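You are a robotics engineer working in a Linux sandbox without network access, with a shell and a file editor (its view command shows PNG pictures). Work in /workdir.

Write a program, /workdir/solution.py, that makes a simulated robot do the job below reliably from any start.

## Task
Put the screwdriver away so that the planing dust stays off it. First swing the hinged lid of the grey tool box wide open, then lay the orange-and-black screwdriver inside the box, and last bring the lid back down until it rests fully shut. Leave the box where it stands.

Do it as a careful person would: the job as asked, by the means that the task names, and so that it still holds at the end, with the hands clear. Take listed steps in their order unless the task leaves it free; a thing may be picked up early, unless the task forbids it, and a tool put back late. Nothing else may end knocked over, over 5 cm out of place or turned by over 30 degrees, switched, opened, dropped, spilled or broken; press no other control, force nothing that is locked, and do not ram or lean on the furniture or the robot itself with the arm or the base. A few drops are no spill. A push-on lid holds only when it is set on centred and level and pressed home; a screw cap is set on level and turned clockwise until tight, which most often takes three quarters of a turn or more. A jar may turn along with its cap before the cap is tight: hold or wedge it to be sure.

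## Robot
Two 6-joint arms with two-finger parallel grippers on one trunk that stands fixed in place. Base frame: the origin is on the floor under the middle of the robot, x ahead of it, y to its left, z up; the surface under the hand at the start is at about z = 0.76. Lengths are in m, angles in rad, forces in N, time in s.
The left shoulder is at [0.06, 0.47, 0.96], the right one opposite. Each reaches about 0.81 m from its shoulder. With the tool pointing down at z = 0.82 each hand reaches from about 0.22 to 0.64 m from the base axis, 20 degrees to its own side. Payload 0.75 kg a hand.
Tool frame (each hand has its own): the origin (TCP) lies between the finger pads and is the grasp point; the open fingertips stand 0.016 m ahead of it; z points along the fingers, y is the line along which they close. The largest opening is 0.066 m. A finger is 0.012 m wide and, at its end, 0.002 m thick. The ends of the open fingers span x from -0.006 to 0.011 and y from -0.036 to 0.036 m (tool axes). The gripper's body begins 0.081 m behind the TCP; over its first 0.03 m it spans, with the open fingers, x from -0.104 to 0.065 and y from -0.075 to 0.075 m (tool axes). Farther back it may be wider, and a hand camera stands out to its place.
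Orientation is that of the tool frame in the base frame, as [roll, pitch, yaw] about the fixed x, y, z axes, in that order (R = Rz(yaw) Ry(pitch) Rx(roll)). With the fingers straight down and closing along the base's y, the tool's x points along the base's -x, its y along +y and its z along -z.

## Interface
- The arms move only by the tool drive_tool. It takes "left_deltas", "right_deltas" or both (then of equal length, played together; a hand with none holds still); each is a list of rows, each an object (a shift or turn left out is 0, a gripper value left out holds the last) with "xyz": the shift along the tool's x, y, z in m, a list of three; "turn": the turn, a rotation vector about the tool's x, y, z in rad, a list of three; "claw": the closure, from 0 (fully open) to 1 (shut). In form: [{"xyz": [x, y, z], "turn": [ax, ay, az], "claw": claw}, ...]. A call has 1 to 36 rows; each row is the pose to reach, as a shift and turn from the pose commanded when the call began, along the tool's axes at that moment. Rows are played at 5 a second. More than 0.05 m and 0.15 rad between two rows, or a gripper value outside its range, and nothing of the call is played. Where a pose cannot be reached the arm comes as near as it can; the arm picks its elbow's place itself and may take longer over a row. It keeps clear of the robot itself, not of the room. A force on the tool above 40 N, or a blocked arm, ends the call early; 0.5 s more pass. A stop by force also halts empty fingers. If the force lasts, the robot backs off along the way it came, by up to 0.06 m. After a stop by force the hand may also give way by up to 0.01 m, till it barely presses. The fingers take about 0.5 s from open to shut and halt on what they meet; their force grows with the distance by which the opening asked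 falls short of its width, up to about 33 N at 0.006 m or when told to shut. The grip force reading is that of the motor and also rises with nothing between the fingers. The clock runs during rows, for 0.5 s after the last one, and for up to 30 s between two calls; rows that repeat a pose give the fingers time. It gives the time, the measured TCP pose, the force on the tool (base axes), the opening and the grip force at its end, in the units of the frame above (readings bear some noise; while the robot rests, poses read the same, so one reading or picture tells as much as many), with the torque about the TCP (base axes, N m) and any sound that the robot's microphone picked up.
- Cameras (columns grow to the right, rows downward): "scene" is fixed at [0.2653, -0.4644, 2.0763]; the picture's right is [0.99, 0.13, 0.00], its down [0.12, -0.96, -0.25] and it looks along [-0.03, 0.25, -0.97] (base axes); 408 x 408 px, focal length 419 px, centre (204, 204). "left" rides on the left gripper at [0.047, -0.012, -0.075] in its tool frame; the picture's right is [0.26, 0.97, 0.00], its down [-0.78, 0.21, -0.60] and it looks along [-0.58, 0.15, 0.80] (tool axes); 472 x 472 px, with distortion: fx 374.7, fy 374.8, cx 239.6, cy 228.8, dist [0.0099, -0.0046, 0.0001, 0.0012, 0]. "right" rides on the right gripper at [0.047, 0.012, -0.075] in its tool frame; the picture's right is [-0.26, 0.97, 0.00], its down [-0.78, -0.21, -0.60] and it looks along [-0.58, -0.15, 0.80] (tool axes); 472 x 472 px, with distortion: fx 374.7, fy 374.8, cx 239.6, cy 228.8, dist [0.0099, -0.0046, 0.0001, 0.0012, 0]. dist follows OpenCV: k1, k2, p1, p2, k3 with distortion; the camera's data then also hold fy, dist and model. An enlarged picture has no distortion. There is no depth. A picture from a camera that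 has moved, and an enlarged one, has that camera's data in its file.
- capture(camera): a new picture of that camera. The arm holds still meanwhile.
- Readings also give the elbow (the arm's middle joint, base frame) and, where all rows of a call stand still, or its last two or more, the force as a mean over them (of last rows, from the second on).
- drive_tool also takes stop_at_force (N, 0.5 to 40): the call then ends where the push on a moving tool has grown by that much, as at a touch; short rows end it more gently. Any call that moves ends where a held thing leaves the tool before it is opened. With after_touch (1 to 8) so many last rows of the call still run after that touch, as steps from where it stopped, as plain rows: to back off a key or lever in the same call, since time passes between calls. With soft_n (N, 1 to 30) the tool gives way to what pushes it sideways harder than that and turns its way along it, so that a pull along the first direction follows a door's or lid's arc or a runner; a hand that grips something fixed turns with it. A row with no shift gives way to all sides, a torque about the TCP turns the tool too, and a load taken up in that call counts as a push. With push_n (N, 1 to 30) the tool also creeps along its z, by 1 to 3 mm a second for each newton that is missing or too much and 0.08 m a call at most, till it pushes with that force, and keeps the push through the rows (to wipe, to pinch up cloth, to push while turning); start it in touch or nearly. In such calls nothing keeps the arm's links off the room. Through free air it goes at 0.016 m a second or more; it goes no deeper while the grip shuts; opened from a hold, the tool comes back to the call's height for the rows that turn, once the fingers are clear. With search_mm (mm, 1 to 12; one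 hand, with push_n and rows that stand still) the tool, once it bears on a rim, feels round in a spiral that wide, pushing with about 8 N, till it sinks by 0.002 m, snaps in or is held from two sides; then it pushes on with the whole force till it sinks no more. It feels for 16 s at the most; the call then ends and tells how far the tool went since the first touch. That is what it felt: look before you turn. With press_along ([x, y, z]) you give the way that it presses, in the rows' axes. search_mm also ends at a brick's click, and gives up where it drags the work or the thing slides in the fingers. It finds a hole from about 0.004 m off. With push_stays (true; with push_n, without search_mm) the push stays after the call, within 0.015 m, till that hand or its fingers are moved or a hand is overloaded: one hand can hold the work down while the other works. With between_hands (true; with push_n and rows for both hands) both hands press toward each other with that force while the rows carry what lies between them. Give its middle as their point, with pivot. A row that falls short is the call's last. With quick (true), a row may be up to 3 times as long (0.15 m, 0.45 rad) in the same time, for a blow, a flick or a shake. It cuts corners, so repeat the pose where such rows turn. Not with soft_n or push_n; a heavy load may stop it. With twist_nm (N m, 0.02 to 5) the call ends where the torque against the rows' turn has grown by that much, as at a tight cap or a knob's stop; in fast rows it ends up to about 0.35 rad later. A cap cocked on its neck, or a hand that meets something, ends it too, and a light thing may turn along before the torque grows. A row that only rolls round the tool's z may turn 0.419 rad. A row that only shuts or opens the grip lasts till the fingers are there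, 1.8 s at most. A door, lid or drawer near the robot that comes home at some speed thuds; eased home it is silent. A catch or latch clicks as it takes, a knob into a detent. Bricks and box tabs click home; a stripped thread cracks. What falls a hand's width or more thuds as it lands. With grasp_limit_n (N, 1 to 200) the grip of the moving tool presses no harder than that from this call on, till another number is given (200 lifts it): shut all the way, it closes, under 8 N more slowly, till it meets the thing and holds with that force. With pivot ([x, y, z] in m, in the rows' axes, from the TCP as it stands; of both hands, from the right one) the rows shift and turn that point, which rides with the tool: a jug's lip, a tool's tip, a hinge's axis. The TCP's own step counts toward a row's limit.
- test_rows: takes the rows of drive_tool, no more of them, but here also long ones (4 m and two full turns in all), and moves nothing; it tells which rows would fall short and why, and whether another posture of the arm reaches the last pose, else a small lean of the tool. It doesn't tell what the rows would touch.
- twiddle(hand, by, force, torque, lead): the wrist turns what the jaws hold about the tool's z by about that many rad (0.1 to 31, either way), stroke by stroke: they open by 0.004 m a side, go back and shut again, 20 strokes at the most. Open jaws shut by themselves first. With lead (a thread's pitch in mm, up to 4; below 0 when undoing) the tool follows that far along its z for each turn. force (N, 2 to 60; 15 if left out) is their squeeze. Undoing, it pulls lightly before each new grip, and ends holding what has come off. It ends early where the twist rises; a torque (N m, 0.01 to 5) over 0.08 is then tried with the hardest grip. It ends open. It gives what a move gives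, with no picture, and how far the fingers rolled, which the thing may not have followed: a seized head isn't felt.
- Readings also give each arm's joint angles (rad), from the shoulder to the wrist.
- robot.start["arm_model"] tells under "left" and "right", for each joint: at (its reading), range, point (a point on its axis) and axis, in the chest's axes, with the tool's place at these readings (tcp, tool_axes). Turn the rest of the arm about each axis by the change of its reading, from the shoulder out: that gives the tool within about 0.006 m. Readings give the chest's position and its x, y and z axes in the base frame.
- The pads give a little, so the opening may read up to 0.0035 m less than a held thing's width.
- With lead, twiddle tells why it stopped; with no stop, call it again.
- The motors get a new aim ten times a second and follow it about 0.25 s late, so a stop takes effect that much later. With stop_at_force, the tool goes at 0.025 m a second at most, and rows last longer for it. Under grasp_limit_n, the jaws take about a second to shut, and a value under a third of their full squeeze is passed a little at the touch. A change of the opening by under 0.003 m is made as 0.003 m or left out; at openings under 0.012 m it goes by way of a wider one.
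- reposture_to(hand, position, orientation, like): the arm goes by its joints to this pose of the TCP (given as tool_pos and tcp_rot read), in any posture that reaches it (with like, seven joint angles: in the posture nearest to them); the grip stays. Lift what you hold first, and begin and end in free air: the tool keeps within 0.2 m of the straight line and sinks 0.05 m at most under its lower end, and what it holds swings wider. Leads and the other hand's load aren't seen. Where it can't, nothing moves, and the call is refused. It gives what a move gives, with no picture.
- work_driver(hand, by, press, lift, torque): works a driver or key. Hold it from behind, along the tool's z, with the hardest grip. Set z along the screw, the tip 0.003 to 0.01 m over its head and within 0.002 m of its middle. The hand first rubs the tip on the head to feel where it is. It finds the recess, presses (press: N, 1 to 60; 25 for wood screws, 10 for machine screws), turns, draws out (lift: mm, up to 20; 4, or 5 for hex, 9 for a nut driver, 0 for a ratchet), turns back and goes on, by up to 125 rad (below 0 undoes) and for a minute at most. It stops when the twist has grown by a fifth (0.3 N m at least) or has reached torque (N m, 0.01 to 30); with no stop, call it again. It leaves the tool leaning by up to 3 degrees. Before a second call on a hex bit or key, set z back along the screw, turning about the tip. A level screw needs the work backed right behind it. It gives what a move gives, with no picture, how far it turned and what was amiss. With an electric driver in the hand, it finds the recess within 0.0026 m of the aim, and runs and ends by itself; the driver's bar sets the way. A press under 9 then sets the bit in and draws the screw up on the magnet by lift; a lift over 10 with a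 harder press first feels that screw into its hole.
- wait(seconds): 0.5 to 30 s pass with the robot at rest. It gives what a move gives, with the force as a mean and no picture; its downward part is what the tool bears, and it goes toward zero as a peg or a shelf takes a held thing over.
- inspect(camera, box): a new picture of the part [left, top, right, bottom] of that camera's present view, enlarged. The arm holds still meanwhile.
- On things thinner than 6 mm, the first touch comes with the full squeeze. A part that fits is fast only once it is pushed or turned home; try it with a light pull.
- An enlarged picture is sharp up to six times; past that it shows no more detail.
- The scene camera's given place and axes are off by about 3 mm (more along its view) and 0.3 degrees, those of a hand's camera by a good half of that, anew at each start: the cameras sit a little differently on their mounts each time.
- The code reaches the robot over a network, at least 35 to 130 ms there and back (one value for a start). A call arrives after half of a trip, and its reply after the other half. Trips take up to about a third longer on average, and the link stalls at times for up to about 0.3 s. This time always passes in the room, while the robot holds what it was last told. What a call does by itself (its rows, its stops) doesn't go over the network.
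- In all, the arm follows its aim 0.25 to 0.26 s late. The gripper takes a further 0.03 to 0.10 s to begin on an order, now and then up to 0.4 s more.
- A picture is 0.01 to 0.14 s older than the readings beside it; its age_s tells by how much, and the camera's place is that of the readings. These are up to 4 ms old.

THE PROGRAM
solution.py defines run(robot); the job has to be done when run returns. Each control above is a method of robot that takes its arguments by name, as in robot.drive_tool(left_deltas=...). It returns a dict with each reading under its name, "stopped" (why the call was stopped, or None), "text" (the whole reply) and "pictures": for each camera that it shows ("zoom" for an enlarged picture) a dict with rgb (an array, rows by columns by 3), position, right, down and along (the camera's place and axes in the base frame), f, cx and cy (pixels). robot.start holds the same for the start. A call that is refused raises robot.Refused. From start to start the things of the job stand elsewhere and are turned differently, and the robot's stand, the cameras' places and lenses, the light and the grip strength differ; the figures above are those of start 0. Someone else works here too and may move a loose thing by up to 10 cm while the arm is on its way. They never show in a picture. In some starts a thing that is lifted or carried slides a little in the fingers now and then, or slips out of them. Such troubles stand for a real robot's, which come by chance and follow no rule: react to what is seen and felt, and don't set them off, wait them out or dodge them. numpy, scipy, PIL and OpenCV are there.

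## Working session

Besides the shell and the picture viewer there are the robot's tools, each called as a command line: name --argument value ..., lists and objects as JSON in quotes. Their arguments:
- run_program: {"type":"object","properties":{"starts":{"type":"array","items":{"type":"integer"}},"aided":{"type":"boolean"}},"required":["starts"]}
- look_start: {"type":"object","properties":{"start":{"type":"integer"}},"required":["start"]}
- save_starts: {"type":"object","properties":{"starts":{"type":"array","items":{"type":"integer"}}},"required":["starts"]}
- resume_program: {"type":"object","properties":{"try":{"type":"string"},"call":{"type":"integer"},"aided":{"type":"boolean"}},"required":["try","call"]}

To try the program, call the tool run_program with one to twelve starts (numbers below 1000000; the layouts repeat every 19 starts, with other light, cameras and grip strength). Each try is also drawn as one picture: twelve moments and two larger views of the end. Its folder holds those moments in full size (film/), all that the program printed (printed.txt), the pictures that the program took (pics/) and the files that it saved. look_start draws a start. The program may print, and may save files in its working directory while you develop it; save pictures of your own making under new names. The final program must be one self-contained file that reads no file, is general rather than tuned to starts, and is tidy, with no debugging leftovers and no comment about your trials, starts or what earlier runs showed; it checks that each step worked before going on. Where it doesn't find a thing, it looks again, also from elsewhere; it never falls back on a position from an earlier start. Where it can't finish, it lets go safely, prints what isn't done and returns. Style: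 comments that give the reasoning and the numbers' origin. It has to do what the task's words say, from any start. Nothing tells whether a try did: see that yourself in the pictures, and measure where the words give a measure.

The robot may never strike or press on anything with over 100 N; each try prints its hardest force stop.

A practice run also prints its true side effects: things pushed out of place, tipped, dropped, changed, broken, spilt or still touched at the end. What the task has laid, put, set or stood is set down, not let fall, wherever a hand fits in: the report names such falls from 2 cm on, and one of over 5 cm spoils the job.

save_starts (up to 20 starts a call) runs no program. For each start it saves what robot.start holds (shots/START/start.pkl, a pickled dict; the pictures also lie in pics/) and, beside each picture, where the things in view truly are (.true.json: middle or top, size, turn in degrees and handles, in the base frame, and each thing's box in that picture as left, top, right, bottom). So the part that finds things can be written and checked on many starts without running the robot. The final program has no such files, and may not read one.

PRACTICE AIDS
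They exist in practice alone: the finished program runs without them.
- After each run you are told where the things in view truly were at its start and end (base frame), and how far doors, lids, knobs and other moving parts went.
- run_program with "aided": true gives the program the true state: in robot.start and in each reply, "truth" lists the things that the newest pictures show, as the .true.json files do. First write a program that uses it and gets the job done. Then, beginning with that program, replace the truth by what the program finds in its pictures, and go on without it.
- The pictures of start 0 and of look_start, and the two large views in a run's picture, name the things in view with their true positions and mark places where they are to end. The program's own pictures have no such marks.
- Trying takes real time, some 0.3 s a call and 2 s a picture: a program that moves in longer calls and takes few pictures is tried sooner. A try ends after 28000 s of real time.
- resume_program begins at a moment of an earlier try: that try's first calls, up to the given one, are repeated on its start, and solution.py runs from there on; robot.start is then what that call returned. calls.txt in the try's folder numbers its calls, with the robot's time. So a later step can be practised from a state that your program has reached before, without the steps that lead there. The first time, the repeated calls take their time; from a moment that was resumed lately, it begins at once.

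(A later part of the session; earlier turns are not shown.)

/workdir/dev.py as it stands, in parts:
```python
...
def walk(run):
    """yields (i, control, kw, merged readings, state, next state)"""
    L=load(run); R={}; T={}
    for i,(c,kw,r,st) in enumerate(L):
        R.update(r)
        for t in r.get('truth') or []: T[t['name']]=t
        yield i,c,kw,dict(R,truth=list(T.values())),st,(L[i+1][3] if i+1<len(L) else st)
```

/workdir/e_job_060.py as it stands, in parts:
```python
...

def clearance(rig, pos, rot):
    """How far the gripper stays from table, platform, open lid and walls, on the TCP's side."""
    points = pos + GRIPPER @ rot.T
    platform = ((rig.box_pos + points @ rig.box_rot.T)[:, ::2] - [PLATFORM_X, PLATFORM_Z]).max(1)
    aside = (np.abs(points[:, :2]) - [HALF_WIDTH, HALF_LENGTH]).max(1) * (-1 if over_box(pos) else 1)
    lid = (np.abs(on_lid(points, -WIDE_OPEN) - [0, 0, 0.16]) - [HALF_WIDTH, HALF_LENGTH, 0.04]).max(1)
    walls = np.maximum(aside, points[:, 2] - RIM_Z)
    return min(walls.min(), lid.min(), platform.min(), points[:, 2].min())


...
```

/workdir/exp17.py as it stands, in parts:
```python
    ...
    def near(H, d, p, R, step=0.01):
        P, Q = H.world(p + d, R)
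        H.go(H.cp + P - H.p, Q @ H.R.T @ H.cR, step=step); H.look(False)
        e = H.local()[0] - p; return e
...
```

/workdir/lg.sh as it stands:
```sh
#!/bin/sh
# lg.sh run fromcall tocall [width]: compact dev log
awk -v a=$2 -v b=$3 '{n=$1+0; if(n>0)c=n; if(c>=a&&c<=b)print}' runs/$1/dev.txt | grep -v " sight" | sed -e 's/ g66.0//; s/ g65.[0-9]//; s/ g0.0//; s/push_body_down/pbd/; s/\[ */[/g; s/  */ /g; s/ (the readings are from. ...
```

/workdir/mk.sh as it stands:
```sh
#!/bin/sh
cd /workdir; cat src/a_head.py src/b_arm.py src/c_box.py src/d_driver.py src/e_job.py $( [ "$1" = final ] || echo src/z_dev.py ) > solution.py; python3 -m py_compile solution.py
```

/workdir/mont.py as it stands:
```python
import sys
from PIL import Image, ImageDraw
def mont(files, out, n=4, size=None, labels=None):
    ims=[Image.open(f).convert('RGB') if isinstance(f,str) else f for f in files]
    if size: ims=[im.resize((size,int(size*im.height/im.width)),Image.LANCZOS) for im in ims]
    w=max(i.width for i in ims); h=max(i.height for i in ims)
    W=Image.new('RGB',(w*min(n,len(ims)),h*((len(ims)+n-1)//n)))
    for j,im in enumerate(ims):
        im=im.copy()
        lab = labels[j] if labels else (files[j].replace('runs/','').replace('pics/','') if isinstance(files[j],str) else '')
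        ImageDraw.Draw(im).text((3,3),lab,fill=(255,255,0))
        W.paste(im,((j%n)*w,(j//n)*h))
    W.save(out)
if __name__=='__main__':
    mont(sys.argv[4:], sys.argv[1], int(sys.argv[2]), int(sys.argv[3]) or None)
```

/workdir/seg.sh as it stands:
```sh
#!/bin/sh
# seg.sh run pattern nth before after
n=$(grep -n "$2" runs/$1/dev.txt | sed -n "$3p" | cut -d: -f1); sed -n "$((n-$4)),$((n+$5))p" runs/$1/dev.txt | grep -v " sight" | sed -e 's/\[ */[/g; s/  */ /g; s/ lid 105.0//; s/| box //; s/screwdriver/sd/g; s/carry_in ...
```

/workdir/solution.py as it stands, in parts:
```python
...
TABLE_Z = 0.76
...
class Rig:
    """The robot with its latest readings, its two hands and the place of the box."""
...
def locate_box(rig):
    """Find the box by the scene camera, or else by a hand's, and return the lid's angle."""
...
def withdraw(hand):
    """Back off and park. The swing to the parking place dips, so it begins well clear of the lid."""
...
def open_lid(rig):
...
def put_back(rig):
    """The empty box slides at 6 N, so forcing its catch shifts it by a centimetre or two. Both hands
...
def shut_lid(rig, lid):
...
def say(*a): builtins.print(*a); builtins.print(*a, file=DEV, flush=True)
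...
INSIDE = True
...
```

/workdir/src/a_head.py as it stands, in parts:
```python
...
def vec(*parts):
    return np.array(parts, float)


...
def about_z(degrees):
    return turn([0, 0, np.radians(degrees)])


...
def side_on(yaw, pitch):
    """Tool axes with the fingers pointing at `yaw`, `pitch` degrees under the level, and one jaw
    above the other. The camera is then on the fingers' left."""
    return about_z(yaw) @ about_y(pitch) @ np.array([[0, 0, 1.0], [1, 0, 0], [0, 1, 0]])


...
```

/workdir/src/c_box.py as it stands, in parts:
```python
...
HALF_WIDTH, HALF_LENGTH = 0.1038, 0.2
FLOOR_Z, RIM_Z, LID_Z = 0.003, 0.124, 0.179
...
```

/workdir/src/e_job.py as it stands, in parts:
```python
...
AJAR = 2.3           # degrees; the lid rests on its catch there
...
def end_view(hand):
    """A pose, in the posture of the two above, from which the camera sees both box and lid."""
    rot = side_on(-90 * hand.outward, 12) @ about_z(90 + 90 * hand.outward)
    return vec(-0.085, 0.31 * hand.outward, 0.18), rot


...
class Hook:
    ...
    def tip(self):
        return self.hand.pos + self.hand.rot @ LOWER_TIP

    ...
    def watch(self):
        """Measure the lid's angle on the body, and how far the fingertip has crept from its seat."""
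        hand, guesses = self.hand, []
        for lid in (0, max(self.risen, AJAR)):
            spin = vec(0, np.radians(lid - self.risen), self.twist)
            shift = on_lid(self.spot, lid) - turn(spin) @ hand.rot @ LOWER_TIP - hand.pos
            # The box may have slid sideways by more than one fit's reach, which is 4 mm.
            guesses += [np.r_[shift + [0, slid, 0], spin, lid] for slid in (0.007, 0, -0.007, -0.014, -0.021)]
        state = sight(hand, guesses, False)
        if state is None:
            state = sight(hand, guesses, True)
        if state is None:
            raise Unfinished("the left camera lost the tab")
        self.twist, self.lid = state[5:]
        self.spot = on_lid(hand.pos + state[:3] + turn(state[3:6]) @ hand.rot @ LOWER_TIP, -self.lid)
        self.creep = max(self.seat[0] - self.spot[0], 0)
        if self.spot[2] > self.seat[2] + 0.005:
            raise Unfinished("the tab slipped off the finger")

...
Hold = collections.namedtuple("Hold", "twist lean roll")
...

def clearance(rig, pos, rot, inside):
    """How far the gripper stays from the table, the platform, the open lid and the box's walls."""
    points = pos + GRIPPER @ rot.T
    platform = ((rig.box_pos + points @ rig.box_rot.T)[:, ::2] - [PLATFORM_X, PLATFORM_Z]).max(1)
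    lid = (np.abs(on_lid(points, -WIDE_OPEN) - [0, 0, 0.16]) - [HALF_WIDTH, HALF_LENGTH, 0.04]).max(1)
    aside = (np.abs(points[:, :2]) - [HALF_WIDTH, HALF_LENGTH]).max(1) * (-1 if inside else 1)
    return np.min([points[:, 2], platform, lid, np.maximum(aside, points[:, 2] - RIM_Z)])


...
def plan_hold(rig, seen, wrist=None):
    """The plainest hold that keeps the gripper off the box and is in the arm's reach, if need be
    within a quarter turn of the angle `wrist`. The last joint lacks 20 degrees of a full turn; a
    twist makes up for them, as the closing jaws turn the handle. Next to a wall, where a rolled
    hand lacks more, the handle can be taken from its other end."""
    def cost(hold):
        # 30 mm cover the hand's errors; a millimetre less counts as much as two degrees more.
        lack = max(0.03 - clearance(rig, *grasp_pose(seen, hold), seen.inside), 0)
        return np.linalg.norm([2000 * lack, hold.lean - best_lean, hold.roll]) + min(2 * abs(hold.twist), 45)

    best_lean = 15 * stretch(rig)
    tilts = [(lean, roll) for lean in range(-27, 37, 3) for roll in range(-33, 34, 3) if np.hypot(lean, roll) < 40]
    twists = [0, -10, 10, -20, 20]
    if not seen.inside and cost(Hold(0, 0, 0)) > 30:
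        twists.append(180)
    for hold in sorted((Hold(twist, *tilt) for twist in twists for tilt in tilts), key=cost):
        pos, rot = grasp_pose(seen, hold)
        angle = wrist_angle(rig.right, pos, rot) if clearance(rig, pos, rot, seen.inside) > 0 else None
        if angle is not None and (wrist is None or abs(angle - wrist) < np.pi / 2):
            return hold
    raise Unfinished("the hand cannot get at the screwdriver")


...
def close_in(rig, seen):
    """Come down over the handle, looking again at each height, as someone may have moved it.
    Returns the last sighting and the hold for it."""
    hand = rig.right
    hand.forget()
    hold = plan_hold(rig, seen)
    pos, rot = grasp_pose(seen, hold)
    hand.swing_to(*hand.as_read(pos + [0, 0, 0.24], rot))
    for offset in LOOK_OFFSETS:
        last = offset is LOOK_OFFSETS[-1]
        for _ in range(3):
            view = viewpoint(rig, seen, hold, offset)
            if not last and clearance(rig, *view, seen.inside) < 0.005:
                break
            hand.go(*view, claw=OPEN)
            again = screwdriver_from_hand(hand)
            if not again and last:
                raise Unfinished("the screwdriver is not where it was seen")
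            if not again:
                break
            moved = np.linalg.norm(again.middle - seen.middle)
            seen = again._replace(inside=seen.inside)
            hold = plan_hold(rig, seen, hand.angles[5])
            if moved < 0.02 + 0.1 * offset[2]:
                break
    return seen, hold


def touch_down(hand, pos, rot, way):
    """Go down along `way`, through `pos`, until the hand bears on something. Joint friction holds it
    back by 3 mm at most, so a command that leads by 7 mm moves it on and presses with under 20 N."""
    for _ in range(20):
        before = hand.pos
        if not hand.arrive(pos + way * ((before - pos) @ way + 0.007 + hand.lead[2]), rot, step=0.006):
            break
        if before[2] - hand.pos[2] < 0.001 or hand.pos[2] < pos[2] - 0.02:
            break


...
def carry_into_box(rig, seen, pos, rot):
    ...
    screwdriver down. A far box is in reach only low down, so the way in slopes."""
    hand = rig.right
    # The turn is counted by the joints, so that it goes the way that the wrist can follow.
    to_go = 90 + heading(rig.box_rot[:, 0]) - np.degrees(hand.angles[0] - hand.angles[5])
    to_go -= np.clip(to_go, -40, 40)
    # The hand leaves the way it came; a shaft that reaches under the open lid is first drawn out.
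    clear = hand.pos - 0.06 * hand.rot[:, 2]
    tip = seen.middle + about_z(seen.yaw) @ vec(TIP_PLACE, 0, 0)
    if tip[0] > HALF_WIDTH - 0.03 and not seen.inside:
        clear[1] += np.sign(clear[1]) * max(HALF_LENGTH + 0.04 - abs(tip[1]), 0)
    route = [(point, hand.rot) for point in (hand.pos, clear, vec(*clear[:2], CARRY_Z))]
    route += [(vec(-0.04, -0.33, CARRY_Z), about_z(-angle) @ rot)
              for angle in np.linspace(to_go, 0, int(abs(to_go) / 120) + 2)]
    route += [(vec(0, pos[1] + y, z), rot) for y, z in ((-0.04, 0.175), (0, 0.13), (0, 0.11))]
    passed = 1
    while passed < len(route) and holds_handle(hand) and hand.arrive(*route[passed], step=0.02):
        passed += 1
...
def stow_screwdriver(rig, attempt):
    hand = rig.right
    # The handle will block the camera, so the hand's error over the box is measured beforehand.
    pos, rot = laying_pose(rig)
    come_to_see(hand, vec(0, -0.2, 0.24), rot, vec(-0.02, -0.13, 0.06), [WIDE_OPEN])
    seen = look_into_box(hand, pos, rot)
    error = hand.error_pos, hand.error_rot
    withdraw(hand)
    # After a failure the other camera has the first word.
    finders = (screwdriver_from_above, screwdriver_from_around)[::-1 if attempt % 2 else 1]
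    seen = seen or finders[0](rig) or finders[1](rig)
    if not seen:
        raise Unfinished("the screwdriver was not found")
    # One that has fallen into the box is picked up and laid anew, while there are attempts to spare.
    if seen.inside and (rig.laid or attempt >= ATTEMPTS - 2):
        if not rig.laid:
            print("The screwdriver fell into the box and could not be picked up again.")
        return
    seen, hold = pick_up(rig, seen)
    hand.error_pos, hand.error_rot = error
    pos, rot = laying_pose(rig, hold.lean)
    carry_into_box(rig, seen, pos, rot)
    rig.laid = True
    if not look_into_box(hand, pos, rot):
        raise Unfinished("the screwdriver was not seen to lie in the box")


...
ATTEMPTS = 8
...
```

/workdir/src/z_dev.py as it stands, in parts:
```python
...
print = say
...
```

```bash
cd /workdir; cat > t34.py <<'E'
from dev import *
rows=[]
for run in sorted(g[5:] for g in glob.glob('runs/06[1345]_*')):
    prev=None
    for i,c,kw,R,st,nx in walk(run):
        if c in('drive_tool','reposture_to') and st:
            p=np.array(R['right_tool_pos']); 
            w=st['where'][0]
            if w in('touch_down','straddle','lower') and prev is not None and c=='drive_tool' and not R['stopped']:
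                lead=(st['right'][2]-p)[2]*1000
                rows.append((run,i,w,(prev[2]-p[2])*1000,lead,R['right_force'][2]))
            prev=p
a=np.array([r[3:] for r in rows]); td=np.array([r[2]=='touch_down' for r in rows])
print(len(a),td.sum())
for name,m in (('td',td),('old',~td)):
  for lo,hi in ((-99,1),(1,2),(2,3),(3,4),(4,5),(5,6),(6,7),(7,9),(9,999)):
    k=m&(a[:,0]>=lo)&(a[:,0]<hi)
    if k.any(): print(name,lo,hi,k.sum(),'lead',np.percentile(a[k,1],[0,10,50,90,100]).round(1),'F',np.percentile(a[k,2],[0,10,50,90,100]).round(0))
E
python3 t34.py
```

```text
277 232
td -99 1 59 lead [-8.1 -7.  -3.2 -0.3  3.6] F [ 1. 10. 14. 20. 32.]
td 1 2 24 lead [-6.  -5.6 -1.2  2.4  5.6] F [-0.  7. 11. 15. 32.]
td 2 3 12 lead [-4.5 -4.   0.1  3.8  4.3] F [ 4.  5.  7. 12. 19.]
td 3 4 16 lead [-3.4 -3.2  0.7  6.9  8.2] F [ 4.  5.  6. 13. 16.]
td 4 5 7 lead [-2.8 -2.8  4.   8.1  8.2] F [ 4.  4.  5. 14. 15.]
td 5 6 16 lead [-1.8 -1.7 -1.1 -0.5  7.7] F [ 5.  6.  8. 15. 16.]
td 6 7 16 lead [-0.8 -0.7 -0.4  0.6  7.5] F [ 4.  6.  7.  8. 10.]
td 7 9 26 lead [0.  0.2 1.2 2.3 4.3] F [-1.  4.  5.  7.  7.]
td 9 999 56 lead [ 2.1  2.3  3.9  9.  24.9] F [-6.  2.  4.  6.  6.]
old 9 999 45 lead [-4.2  1.9  3.4  8.6 12.5] F [ 3.  4.  5.  6. 16.]
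```

```bash
cd /workdir; cp src/e_job.py e_job_065.py
python3 - <<'E'
import re
p='src/e_job.py'; s=open(p).read()
def rep(a,b,n=1):
    global s
    assert s.count(a)==n,(a,s.count(a)); s=s.replace(a,b)
rep('''    """A pose, in the posture of the two above, from which the camera sees both box and lid."""
    rot = side_on(-90 * hand.outward, 12) @ about_z(90 + 90 * hand.outward)
    return vec(-0.085, 0.31 * hand.outward, 0.18), rot
''','''    """A pose, in the posture of the two above, from which the camera sees both box and lid. The
    camera stands out toward the robot and meets the shoulder when the TCP is nearer than x = 0.2,
    so the view is swung round a box that stands near."""
    pos = vec(-0.085, 0.31 * hand.outward, 0.18)
    lack = max(0.23 - (hand.rig.box_pos + hand.rig.box_rot @ pos)[0], 0)
    around = about_z(-np.degrees(lack / pos[1]))
    return around @ pos, around @ side_on(-90 * hand.outward, 12) @ about_z(90 + 90 * hand.outward)
''')
rep('''        for lid in (0, max(self.risen, AJAR)):
''','''        # Either the lid has come up or the whole box has, until the gap is too wide to mistake.
        for lid in [max(self.risen, AJAR)] + [0] * int(self.lid < 7):
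''')
rep('''def clearance(rig, pos, rot, inside):''','''def clearance(rig, pos, rot):''')
rep('''    aside = (np.abs(points[:, :2]) - [HALF_WIDTH, HALF_LENGTH]).max(1) * (-1 if inside else 1)
    return np.min([points[:, 2], platform, lid, np.maximum(aside, points[:, 2] - RIM_Z)])''',
'''    body = (np.abs(points) - [HALF_WIDTH, HALF_LENGTH, RIM_Z]).max(1)
    return np.min([points[:, 2], platform, lid, body])''')
rep('''the open lid and the box's walls."""''','''the open lid and the box."""''')
s=s.replace(', seen.inside)',')')
rep('''    if not seen.inside and cost(Hold(0, 0, 0)) > 30:''','''    if cost(Hold(0, 0, 0)) > 30:''')
rep('''            moved = np.linalg.norm(again.middle - seen.middle)
            seen = again._replace(inside=seen.inside)
''','''            moved, seen = np.linalg.norm(again.middle - seen.middle), again
''')
rep('''    if tip[0] > HALF_WIDTH - 0.03 and not seen.inside:''','''    if tip[0] > HALF_WIDTH - 0.03:''')
rep('''    # One that has fallen into the box is picked up and laid anew, while there are attempts to spare.
    if seen.inside and (rig.laid or attempt >= ATTEMPTS - 2):
        if not rig.laid:
            print("The screwdriver fell into the box and could not be picked up again.")
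        return
''','''    if seen.inside:
        if not rig.laid:
            print("The screwdriver was not laid down: it slipped from the fingers and fell into the box.")
        return
''')
rep('''    back by 3 mm at most, so a command that leads by 7 mm moves it on and presses with under 20 N."""
    for _ in range(20):''','''    back by 3 mm at most, so a command that leads by 6 mm moves it on; it then presses with 25 N or so."""
    for _ in range(25):''')
rep('0.007 + hand.lead[2]','0.006 + hand.lead[2]')
open(p,'w').write(s)
E
grep -n "inside" src/e_job.py; ./mk.sh
```

```text
449:Sighting = collections.namedtuple("Sighting", "middle yaw inside")
740:    return seen if seen and seen.inside and seen.middle[2] < RIM_Z / 2 else None
756:    if seen.inside:
```

```bash
cd /workdir; cat > src/z_move.py <<'E'

# dev only: first slide the box to an extreme place, then do the job from there
_run2 = run
TARGETS = {(0.333, 0.064): (0.34, 0.12, 12), (0.335, 0.026): (0.34, -0.06, -12), (0.323, 0.171): (0.34, 0.18, -10),
           (0.355, 0.154): (0.385, 0.17, -6), (0.425, -0.012): (0.42, 0.10, 5), (0.403, -0.038): (0.40, -0.09, -9),
           (0.365, -0.048): (0.345, -0.09, 12)}
def run(robot):
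    for t in robot.start['truth']: TRUTH[t['name']] = t
    c = np.array(TRUTH['tool box']['centre'][:2])
    x, y, yaw = TARGETS[min(TARGETS, key=lambda k: np.linalg.norm(c - k))]
    rig = Rig(robot)
    def both():
        for h in (rig.right, rig.left): withdraw(h)
    try:
        for attempt in range(4):
            try:
                if locate_box(rig) > 90: break
                open_lid(rig)
            except Unfinished as e: say('prep', e)
            both()
        off = rig.box_pos[:2] - TRUTH['tool box']['centre'][:2]
        rig.home = vec(x + off[0], y + off[1], TABLE_Z), about_z(yaw)
        put_back(rig); both()
        shut_lid(rig, locate_box(rig)); both()
    except Exception as e: say('prep failed', repr(e)); both()
    say('MOVED to', TRUTH['tool box']['centre'][:2], TRUTH['tool box']['yaw'] + 90, 'wanted', (x, y, yaw), 'lid', TRUTH['tool box lid']['now'], 'call', len(LOG))
    robot.start.update({k: v for k, v in rig.readings.items() if k not in ('pictures', 'text')})
    _run2(robot)
E
./mk.sh; cat src/z_move.py >> solution.py; python3 -m py_compile solution.py; python3 -c "print([(s,s%19) for s in (115,114,129,118,131,120,121)])"
```

```text
[(115, 1), (114, 0), (129, 15), (118, 4), (131, 17), (120, 6), (121, 7)]
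```

run_program --starts '[115,114,129,118,131,120,121]' --aided true

```text
start 115: the program ran to its end; ended at 613 s after 423 calls; force stops 0; side effects: none; picture: runs/066_start115/film.png
truly, at the start (base frame, m): tool box lid middle [0.332, 0.064, 0.927], turned to -0.0 degrees (shut 0.0, open 105.0); cross screwdriver middle [0.373, -0.444, 0.775], turned -98.0 degrees; tool box middle [0.333, 0.064, 0.821], turned -81.0 degrees
truly, at the end (base frame, m): tool box lid middle [0.33, 0.035, 0.927], turned to -0.0 degrees (shut 0.0, open 105.0); cross screwdriver middle [0.336, 0.006, 0.779], turned 110.0 degrees; tool box middle [0.331, 0.035, 0.822], turned -72.0 degrees
truly, parts that move: tool box lid turns from 0 (shut) to 105 (open) degrees: -0 at the start, -0 to 105 on the way, -0 at the end
MOVED to [0.329, 0.033] 17.0 wanted (0.34, 0.12, 12) lid -0.0 call 180
The screwdriver lies in the tool box and the lid is shut.

start 114: the program ran to its end; ended at 621 s after 441 calls; force stops 0; side effects: tool box was pushed out of place; picture: runs/066_start114/film.png
truly, at the start (base frame, m): tool box lid middle [0.334, 0.026, 0.927], turned to -0.0 degrees (shut 0.0, open 105.0); cross screwdriver middle [0.409, -0.5, 0.775], turned -123.0 degrees; tool box middle [0.335, 0.026, 0.821], turned -100.0 degrees
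truly, at the end (base frame, m): tool box lid middle [0.334, -0.054, 0.927], turned to -0.0 degrees (shut 0.0, open 105.0); cross screwdriver middle [0.328, -0.097, 0.779], turned 79.0 degrees; tool box middle [0.335, -0.054, 0.822], turned -101.0 degrees
truly, parts that move: tool box lid turns from 0 (shut) to 105 (open) degrees: -0 at the start, -0 to 105 on the way, -0 at the end
MOVED to [0.34, -0.057] -11.0 wanted (0.34, -0.06, -12) lid -0.0 call 189
The screwdriver lies in the tool box and the lid is shut.

start 129: the program ran to its end; ended at 624 s after 436 calls; force stops 0; side effects: none; picture: runs/066_start129/film.png
truly, at the start (base frame, m): tool box lid middle [0.322, 0.171, 0.927], turned to -0.0 degrees (shut 0.0, open 105.0); cross screwdriver middle [0.326, -0.216, 0.775], turned -1.0 degrees; tool box middle [0.323, 0.171, 0.821], turned -86.0 degrees
truly, at the end (base frame, m): tool box lid middle [0.345, 0.182, 0.927], turned to -0.0 degrees (shut 0.0, open 105.0); cross screwdriver middle [0.346, 0.16, 0.779], turned 74.0 degrees; tool box middle [0.346, 0.182, 0.821], turned -100.0 degrees
truly, parts that move: tool box lid turns from 0 (shut) to 105 (open) degrees: -0 at the start, -0 to 105 on the way, -0 at the end
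MOVED to [0.348, 0.181] -9.0 wanted (0.34, 0.18, -10) lid -0.0 call 188
The screwdriver lies in the tool box and the lid is shut.

start 118: the program ran to its end; ended at 647 s after 418 calls; force stops 0; side effects: none; picture: runs/066_start118/film.png
truly, at the start (base frame, m): tool box lid middle [0.354, 0.154, 0.927], turned to -0.0 degrees (shut 0.0, open 105.0); cross screwdriver middle [0.409, -0.226, 0.775], turned -93.0 degrees; tool box middle [0.355, 0.154, 0.821], turned -84.0 degrees
truly, at the end (base frame, m): tool box lid middle [0.387, 0.177, 0.927], turned to -0.0 degrees (shut 0.0, open 105.0); cross screwdriver middle [0.385, 0.148, 0.779], turned 90.0 degrees; tool box middle [0.388, 0.177, 0.822], turned -93.0 degrees
truly, parts that move: tool box lid turns from 0 (shut) to 105 (open) degrees: -0 at the start, -0 to 105 on the way, -0 at the end
MOVED to [0.389, 0.176] -4.0 wanted (0.385, 0.17, -6) lid -0.0 call 184
The screwdriver lies in the tool box and the lid is shut.

start 131: the program ran to its end; ended at 705 s after 477 calls; force stops 0; side effects: tool box was pushed out of place; picture: runs/066_start131/film.png
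truly, at the start (base frame, m): tool box lid middle [0.424, -0.012, 0.927], turned to -0.0 degrees (shut 0.0, open 105.0); cross screwdriver middle [0.477, -0.363, 0.768], turned -157.0 degrees; tool box middle [0.425, -0.012, 0.821], turned -92.0 degrees
truly, at the end (base frame, m): tool box lid middle [0.427, 0.106, 0.927], turned to -0.0 degrees (shut 0.0, open 105.0); cross screwdriver middle [0.428, 0.07, 0.772], turned 96.0 degrees; tool box middle [0.428, 0.106, 0.822], turned -83.0 degrees
truly, parts that move: tool box lid turns from 0 (shut) to 105 (open) degrees: -0 at the start, -0 to 105 on the way, -0 at the end; planer depth knob turns from 0 (shut) to 300 (open) degrees: 75 at the start, 75 to 75 on the way, 75 at the end; planer front shoe slides from 0 (shut) to 2 (open) mm: 0.5 at the start, 0.5 to 0.5 on the way, 0.5 at the end
MOVED to [0.424, 0.102] 5.0 wanted (0.42, 0.1, 5) lid -0.0 call 195
Trying to lay the screwdriver in the box: the screwdriver is not where it was seen.
Trying to lay the screwdriver in the box: the screwdriver is not where it was seen.
Trying to lay the screwdriver in the box: the screwdriver is not where it was seen.
The screwdriver lies in the tool box and the lid is shut.

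start 120: the program ran to its end; ended at 955 s after 615 calls; force stops 4, the hardest at 44 N; side effects: tool box was pushed out of place; cross screwdriver was let fall 3 cm into its place; picture: runs/066_start120/film.png
truly, at the start (base frame, m): tool box lid middle [0.402, -0.038, 0.927], turned to -0.0 degrees (shut 0.0, open 105.0); cross screwdriver middle [0.331, -0.413, 0.775], turned -62.0 degrees; tool box middle [0.403, -0.038, 0.821], turned -91.0 degrees
truly, at the end (base frame, m): tool box lid middle [0.503, -0.26, 0.977], turned to 105.0 degrees (shut 0.0, open 105.0); cross screwdriver middle [0.329, -0.236, 0.779], turned 74.0 degrees; tool box middle [0.337, -0.204, 0.822], turned -109.0 degrees
truly, parts that move: tool box lid turns from 0 (shut) to 105 (open) degrees: -0 at the start, -0 to 105 on the way, 105 at the end
A hand fell short along the lid's arc.
A hand fell short along the lid's arc.
prep failed Unfinished('the left camera did not find the tool box')
MOVED to [0.389, -0.115] -11.0 wanted (0.4, -0.09, -9) lid 105.0 call 175
A hand fell short along the lid's arc.
A hand fell short along the lid's arc.
A hand fell short along the lid's arc.
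Trying to shut the lid: the left camera did not find the tool box.
A hand fell short along the lid's arc.
A hand fell short along the lid's arc.
A hand fell short along the lid's arc.
Trying to shut the lid: the left camera did not find the tool box.
A hand fell short along the lid's arc.
A hand fell short along the lid's arc.
Trying to shut the lid: the left camera did not find the tool box.
A hand fell short along the lid's arc.
A hand fell short along the lid's arc.
A hand fell short along the lid's arc.
Trying to shut the lid: the left camera did not find the tool box.
A hand fell short along the lid's arc.
A hand fell short along the lid's arc.
A hand fell short along the lid's arc.
A hand fell short along the lid's arc.
Trying to shut the lid: the left camera did not find the tool box.
A hand fell short along the lid's arc.
A hand fell short along the lid's arc.
A hand fell short along the lid's arc.
A hand fell short along the lid's arc.
Trying to shut the lid: the left camera did not find the tool box.
A hand fell short along the lid's arc.
A hand fell short along the lid's arc.
A hand fell short along the lid's arc.
A hand fell short along the lid's arc.
Trying to shut the lid: the left camera did not find the tool box.
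A hand fell short along the lid's arc.
A hand fell short along the lid's arc.
A hand fell short along the lid's arc.
A hand fell short along the lid's arc.
Trying to shut the lid: the left camera did not find the tool box.
Not done: shut the lid.

start 121: the program ran to its end; ended at 603 s after 399 calls; force stops 0; side effects: none; picture: runs/066_start121/film.png
truly, at the start (base frame, m): tool box lid middle [0.364, -0.048, 0.927], turned to -0.0 degrees (shut 0.0, open 105.0); cross screwdriver middle [0.369, -0.394, 0.775], turned -123.0 degrees; tool box middle [0.365, -0.048, 0.821], turned -79.0 degrees
truly, at the end (base frame, m): tool box lid middle [0.383, -0.074, 0.927], turned to -0.0 degrees (shut 0.0, open 105.0); cross screwdriver middle [0.382, -0.106, 0.779], turned 102.0 degrees; tool box middle [0.384, -0.073, 0.822], turned -78.0 degrees
truly, parts that move: tool box lid turns from 0 (shut) to 105 (open) degrees: -0 at the start, -0 to 105 on the way, -0 at the end
MOVED to [0.368, -0.082] 12.0 wanted (0.345, -0.09, 12) lid -0.0 call 162
The screwdriver lies in the tool box and the lid is shut.
```

```bash
cd /workdir; ./lg.sh 066_start120 145 180 190 | grep -v "^$"; ./lg.sh 066_start120 60 90 190 | grep -A1 -B1 '!!' | head -20
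```

```text
145 shut_lid l [68 276 318] p7 lag [-6 1 14] F [20 -7 -2] |[0.389, -0.115] -101 t0
146 lower_lid r [-37 -184 211] p8 lag [-5 0 -6] F [2 2 6] |[0.389, -0.115] -101 t0
147 ease_off r [-38 -184 209] p9 lag [-4 0 3] F [7 2 -10] |[0.389, -0.115] -101 t0
148 lower_lid r [-47 -184 199] p8 lag [-5 0 -5] F [0 2 6] |[0.389, -0.115] -101 t0
149 ease_off r [-48 -185 188] p8 lag [-3 1 4] F [7 2 -13] |[0.389, -0.115] -101 t0
150 lower_lid r [-55 -184 176] p8 lag [-3 1 -3] F [-6 1 6] |[0.389, -0.115] -101 t0
151 ease_off r [-56 -184 166] p8 lag [-2 1 4] F [-2 0 -9] |[0.389, -0.115] -101 t0
152 lower_lid r [-57 -184 155] p8 lag [-3 1 -4] F [-4 0 7] |[0.389, -0.115] -101 t0
153 ease_off r [-57 -184 145] p8 lag [-3 1 3] F [-1 0 -9] |[0.389, -0.115] -101 t0
154 lower_lid r [-59 -187 143] p8 lag [-3 -1 3] F [4 2 -11] |[0.389, -0.115] -101 t0
155 lower_lid r [-55 -199 144] p8 lag [-6 0 -4] F [4 2 5] |[0.389, -0.115] -101 t0
156 ease_off r [-56 -199 135] p8 lag [-5 0 3] F [8 0 -11] |[0.389, -0.115] -101 t0
157 lower_lid r [-56 -208 136] p8 lag [-5 0 2] F [10 1 -12] |[0.389, -0.115] -101 t0
158 lower_lid r [-58 -218 137] p8 lag [-3 -1 0] F [4 1 -9] |[0.389, -0.115] -101 t0
159 lower_lid r [-56 -243 139] p8 lag [-1 -1 0] F [-4 3 -7] |[0.389, -0.115] -101 t0
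160 withdraw r [-50 -302 143] p8 lag [-2 -2 -5] F [-7 6 3] |[0.389, -0.115] -101 t0
161 withdraw r [-50 -303 271] p7 lag [-2 0 4] F [1 0 -10] |[0.389, -0.115] -101 t0
162 swing r [-155 -642 391] p88 lag [153 305 -84] F [2 0 -8] |[0.389, -0.115] -101 t0
163 shut_lid l [-86 307 188] p12 lag [-2 1 4] F [9 -3 -4] |[0.389, -0.115] -101 t0
164 withdraw l [-91 365 189] p11 lag [3 2 3] F [-8 -1 -2] |[0.389, -0.115] -101 t0
165 withdraw l [-88 367 273] p11 lag [0 0 9] F [-1 -1 -9] |[0.389, -0.115] -101 t0
166 swing l [-380 734 390] p88 lag [216 -423 -115] F [2 1 -9] |[0.389, -0.115] -101 t0
167 swing l [-180 -10 362] p11 lag [-80 763 38] F [1 25 -5] |[0.389, -0.115] -101 t0
168 come_to_see l [-184 -12 198] p6 lag [-1 1 5] F [0 -3 5] |[0.389, -0.115] -101 t0
170 look l [-185 -12 196] p6 lag [-1 0 26] F [0 -14 -8] |[0.389, -0.115] -101 t0
prep failed Unfinished('the left camera did not find the tool box')
172 withdraw l [-243 -12 197] p6 lag [-2 2 25] F [-2 -18 -6] |[0.389, -0.115] -101 t0
173 withdraw l [-246 -13 277] p6 lag [0 1 29] F [2 1 -8] |[0.389, -0.115] -101 t0
174 withdraw l [-245 80 442] p6 lag [1 9 17] F [-2 -18 4] |[0.389, -0.115] -101 t0
175 swing l [-382 732 399] p90 lag [30 -657 60] F [2 3 7] |[0.389, -0.115] -101 t0
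MOVED to [0.389, -0.115] -11.0 wanted (0.4, -0.09, -9) call 175
 .. 178 box_in_photo 33/0.46 59/0.74 (array([0.3951, -0.1102]), np.float64(-11.3), 104)
 .. 179 box_in_photo 32/0.46 59/0.74 (array([0.3951, -0.1101]), np.float64(-11.3), 104)
== stow_sd call 179 t 250 box [0.389, -0.115] -101.0
180 swing r [-20 -331 300] p90 lag [-165 -263 100] F [0 -1 7] |[0.389, -0.115] -101 t0
```

```bash
cd /workdir; grep -n "not where" runs/066_start131/dev.txt | head -3; ./seg.sh 066_start131 "not where" 1 16 1 150; ./seg.sh 066_start131 "not where" 2 14 1 150;  ./seg.sh 066_start131 "take_hold" 1 14 1 150
```

```text
350:Trying to lay the screwdriver in the box: the screwdriver is not where it was seen.
379:Trying to lay the screwdriver in the box: the screwdriver is not where it was seen.
407:Trying to lay the screwdriver in the box: the screwdriver is not where it was seen.
 .. 300 sd_from_hand None
301 withdraw r [-1 -176 274] p75 lag [-1 2 9] F [-24 -21 -12] g65.7 [0.427, 0.105] -83 t0 sd [37 -449 15] y-157 t157
302 withdraw r [2 -326 263] p75 lag [-3 -2 20] F [23 11 5] g65.7 [0.427, 0.105] -83 t0 sd [37 -449 15] y-157 t157
303 swing r [-385 -757 395] p89 lag [318 477 -117] F [6 -12 9] g65.7 [0.427, 0.105] -83 t0
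 .. 305 sd_from_above (([46.8, -452.7, 15.1]), -165, False)
 .. 305 plan_hold (0, 15, -6)
306 swing r [43 -459 251] p73 lag [-391 -344 149] F [-31 -7 -9] g65.7 [0.427, 0.105] -83 t0
307 close_in r [52 -458 247] p74 lag [120 37 -36] F [-23 -6 -7] g65.7 [0.427, 0.105] -83 t0 sd [37 -449 15] y-157 t157
 !! 307 right hand out of reach, : row 1 (row 1: joint 5 at its end (1 is at the shoulder); short by 0.021 m and 0.0 rad)
 .. 308 sd_from_hand None
309 close_in r [65 -454 214] p73 lag [46 13 -92] F [-9 -3 1] g65.7 [0.427, 0.105] -83 t0 sd [37 -449 15] y-157 t157
 !! 309 right hand out of reach, : row 2 (row 2: joint 5 at its end (1 is at the shoulder); short by 0.019 m and 0.0 rad)
 .. 310 sd_from_hand None
311 close_in r [96 -447 70] p74 lag [-2 1 -1] F [-31 -6 0] g65.7 [0.427, 0.105] -83 t0 sd [37 -449 15] y-157 t157
 .. 312 sd_from_hand None
Trying to lay the sd in the box: the sd is not where it was seen.
313 withdraw r [94 -447 110] p74 lag [1 1 169] F [-6 -2 2] g65.7 [0.427, 0.105] -83 t0
325 swing r [-385 -757 395] p89 lag [320 477 -118] F [6 -12 9] g65.7 [0.427, 0.105] -83 t0
326 swing r [-252 -668 395] p89 lag [-124 -100 5] F [9 -7 9] g65.7 [0.427, 0.105] -83 t0
327 sd_from_around r [-252 -667 395] p89 lag [-3 3 5] F [8 -6 9] g65.7 [0.427, 0.105] -83 t0 sd [36 -449 15] y-157 t157
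 .. 328 sd_from_hand (([33.5, -439.6, 3.7]), -164, False)
 .. 328 plan_hold (0, 15, -9)
329 swing r [33 -447 241] p72 lag [-258 -251 159] F [-33 -8 -10] g65.7 [0.427, 0.105] -83 t0
330 close_in r [56 -444 230] p72 lag [105 25 -32] F [3 0 3] g65.7 [0.427, 0.105] -83 t0 sd [36 -449 15] y-157 t157
 !! 330 right hand out of reach, : row 1 (row 1: joint 5 at its end (1 is at the shoulder); short by 0.004 m and 0.0 rad)
 .. 331 sd_from_hand None
332 close_in r [73 -442 179] p72 lag [27 7 -70] F [4 0 2] g65.7 [0.427, 0.105] -83 t0 sd [36 -449 15] y-157 t157
 !! 332 right hand out of reach, : row 3 (row 3: the arm is stretched; short by 0.027 m and 0.0 rad)
 .. 333 sd_from_hand None
334 close_in r [82 -436 67] p73 lag [0 1 -10] F [8 1 5] g65.7 [0.427, 0.105] -83 t0 sd [36 -449 15] y-157 t157
 .. 335 sd_from_hand None
Trying to lay the sd in the box: the sd is not where it was seen.
336 ease_off r [79 -436 68] p72 lag [3 2 2] F [-29 -7 -2] g65.7 [0.427, 0.105] -83 t0
372 swing r [-251 -668 395] p89 lag [-125 -101 5] F [8 -6 5] g65.7 [0.427, 0.105] -83 t0
373 sd_from_around r [-251 -667 395] p89 lag [-3 3 5] F [8 -4 5] g65.7 [0.427, 0.105] -83 t0 sd [36 -449 15] y-157 t157
 .. 374 sd_from_hand (([30.9, -441.4, 6.6]), -164, False)
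 .. 374 plan_hold (0, 12, -6)
375 swing r [31 -448 244] p76 lag [-256 -249 155] F [-30 -8 -11] g65.7 [0.427, 0.105] -83 t0
376 close_in r [66 -442 231] p76 lag [85 27 -26] F [-12 -3 -1] g65.7 [0.427, 0.105] -83 t0 sd [36 -449 15] y-157 t157
 !! 376 right hand out of reach, : row 2 (row 2: joint 5 at its end (1 is at the shoulder); short by 0.016 m and 0.0 rad)
 .. 377 sd_from_hand None
378 close_in r [94 -436 118] p76 lag [0 0 -3] F [-14 -4 1] g65.7 [0.427, 0.105] -83 t0 sd [36 -449 15] y-157 t157
 .. 379 sd_from_hand (([28.8, -451.9, 5.4]), -163, False)
 .. 379 plan_hold (0, 15, -3)
380 close_in r [73 -439 46] p74 lag [2 0 11] F [33 9 -1] g65.7 [0.427, 0.105] -83 t0 sd [36 -449 15] y-157 t157
 .. 381 sd_from_hand (([31.3, -451. , 11.3]), -163, False)
 .. 381 plan_hold (0, 15, -6)
382 take_hold r [46 -451 62] p73 lag [4 -2 18] F [28 8 -4] g54.0 [0.427, 0.105] -83 t0 sd [36 -449 15] y-157 t157
383 swing r [45 -453 62] p73 lag [5 0 18] F [8 3 -3] g54.0 [0.427, 0.105] -83 t0
```

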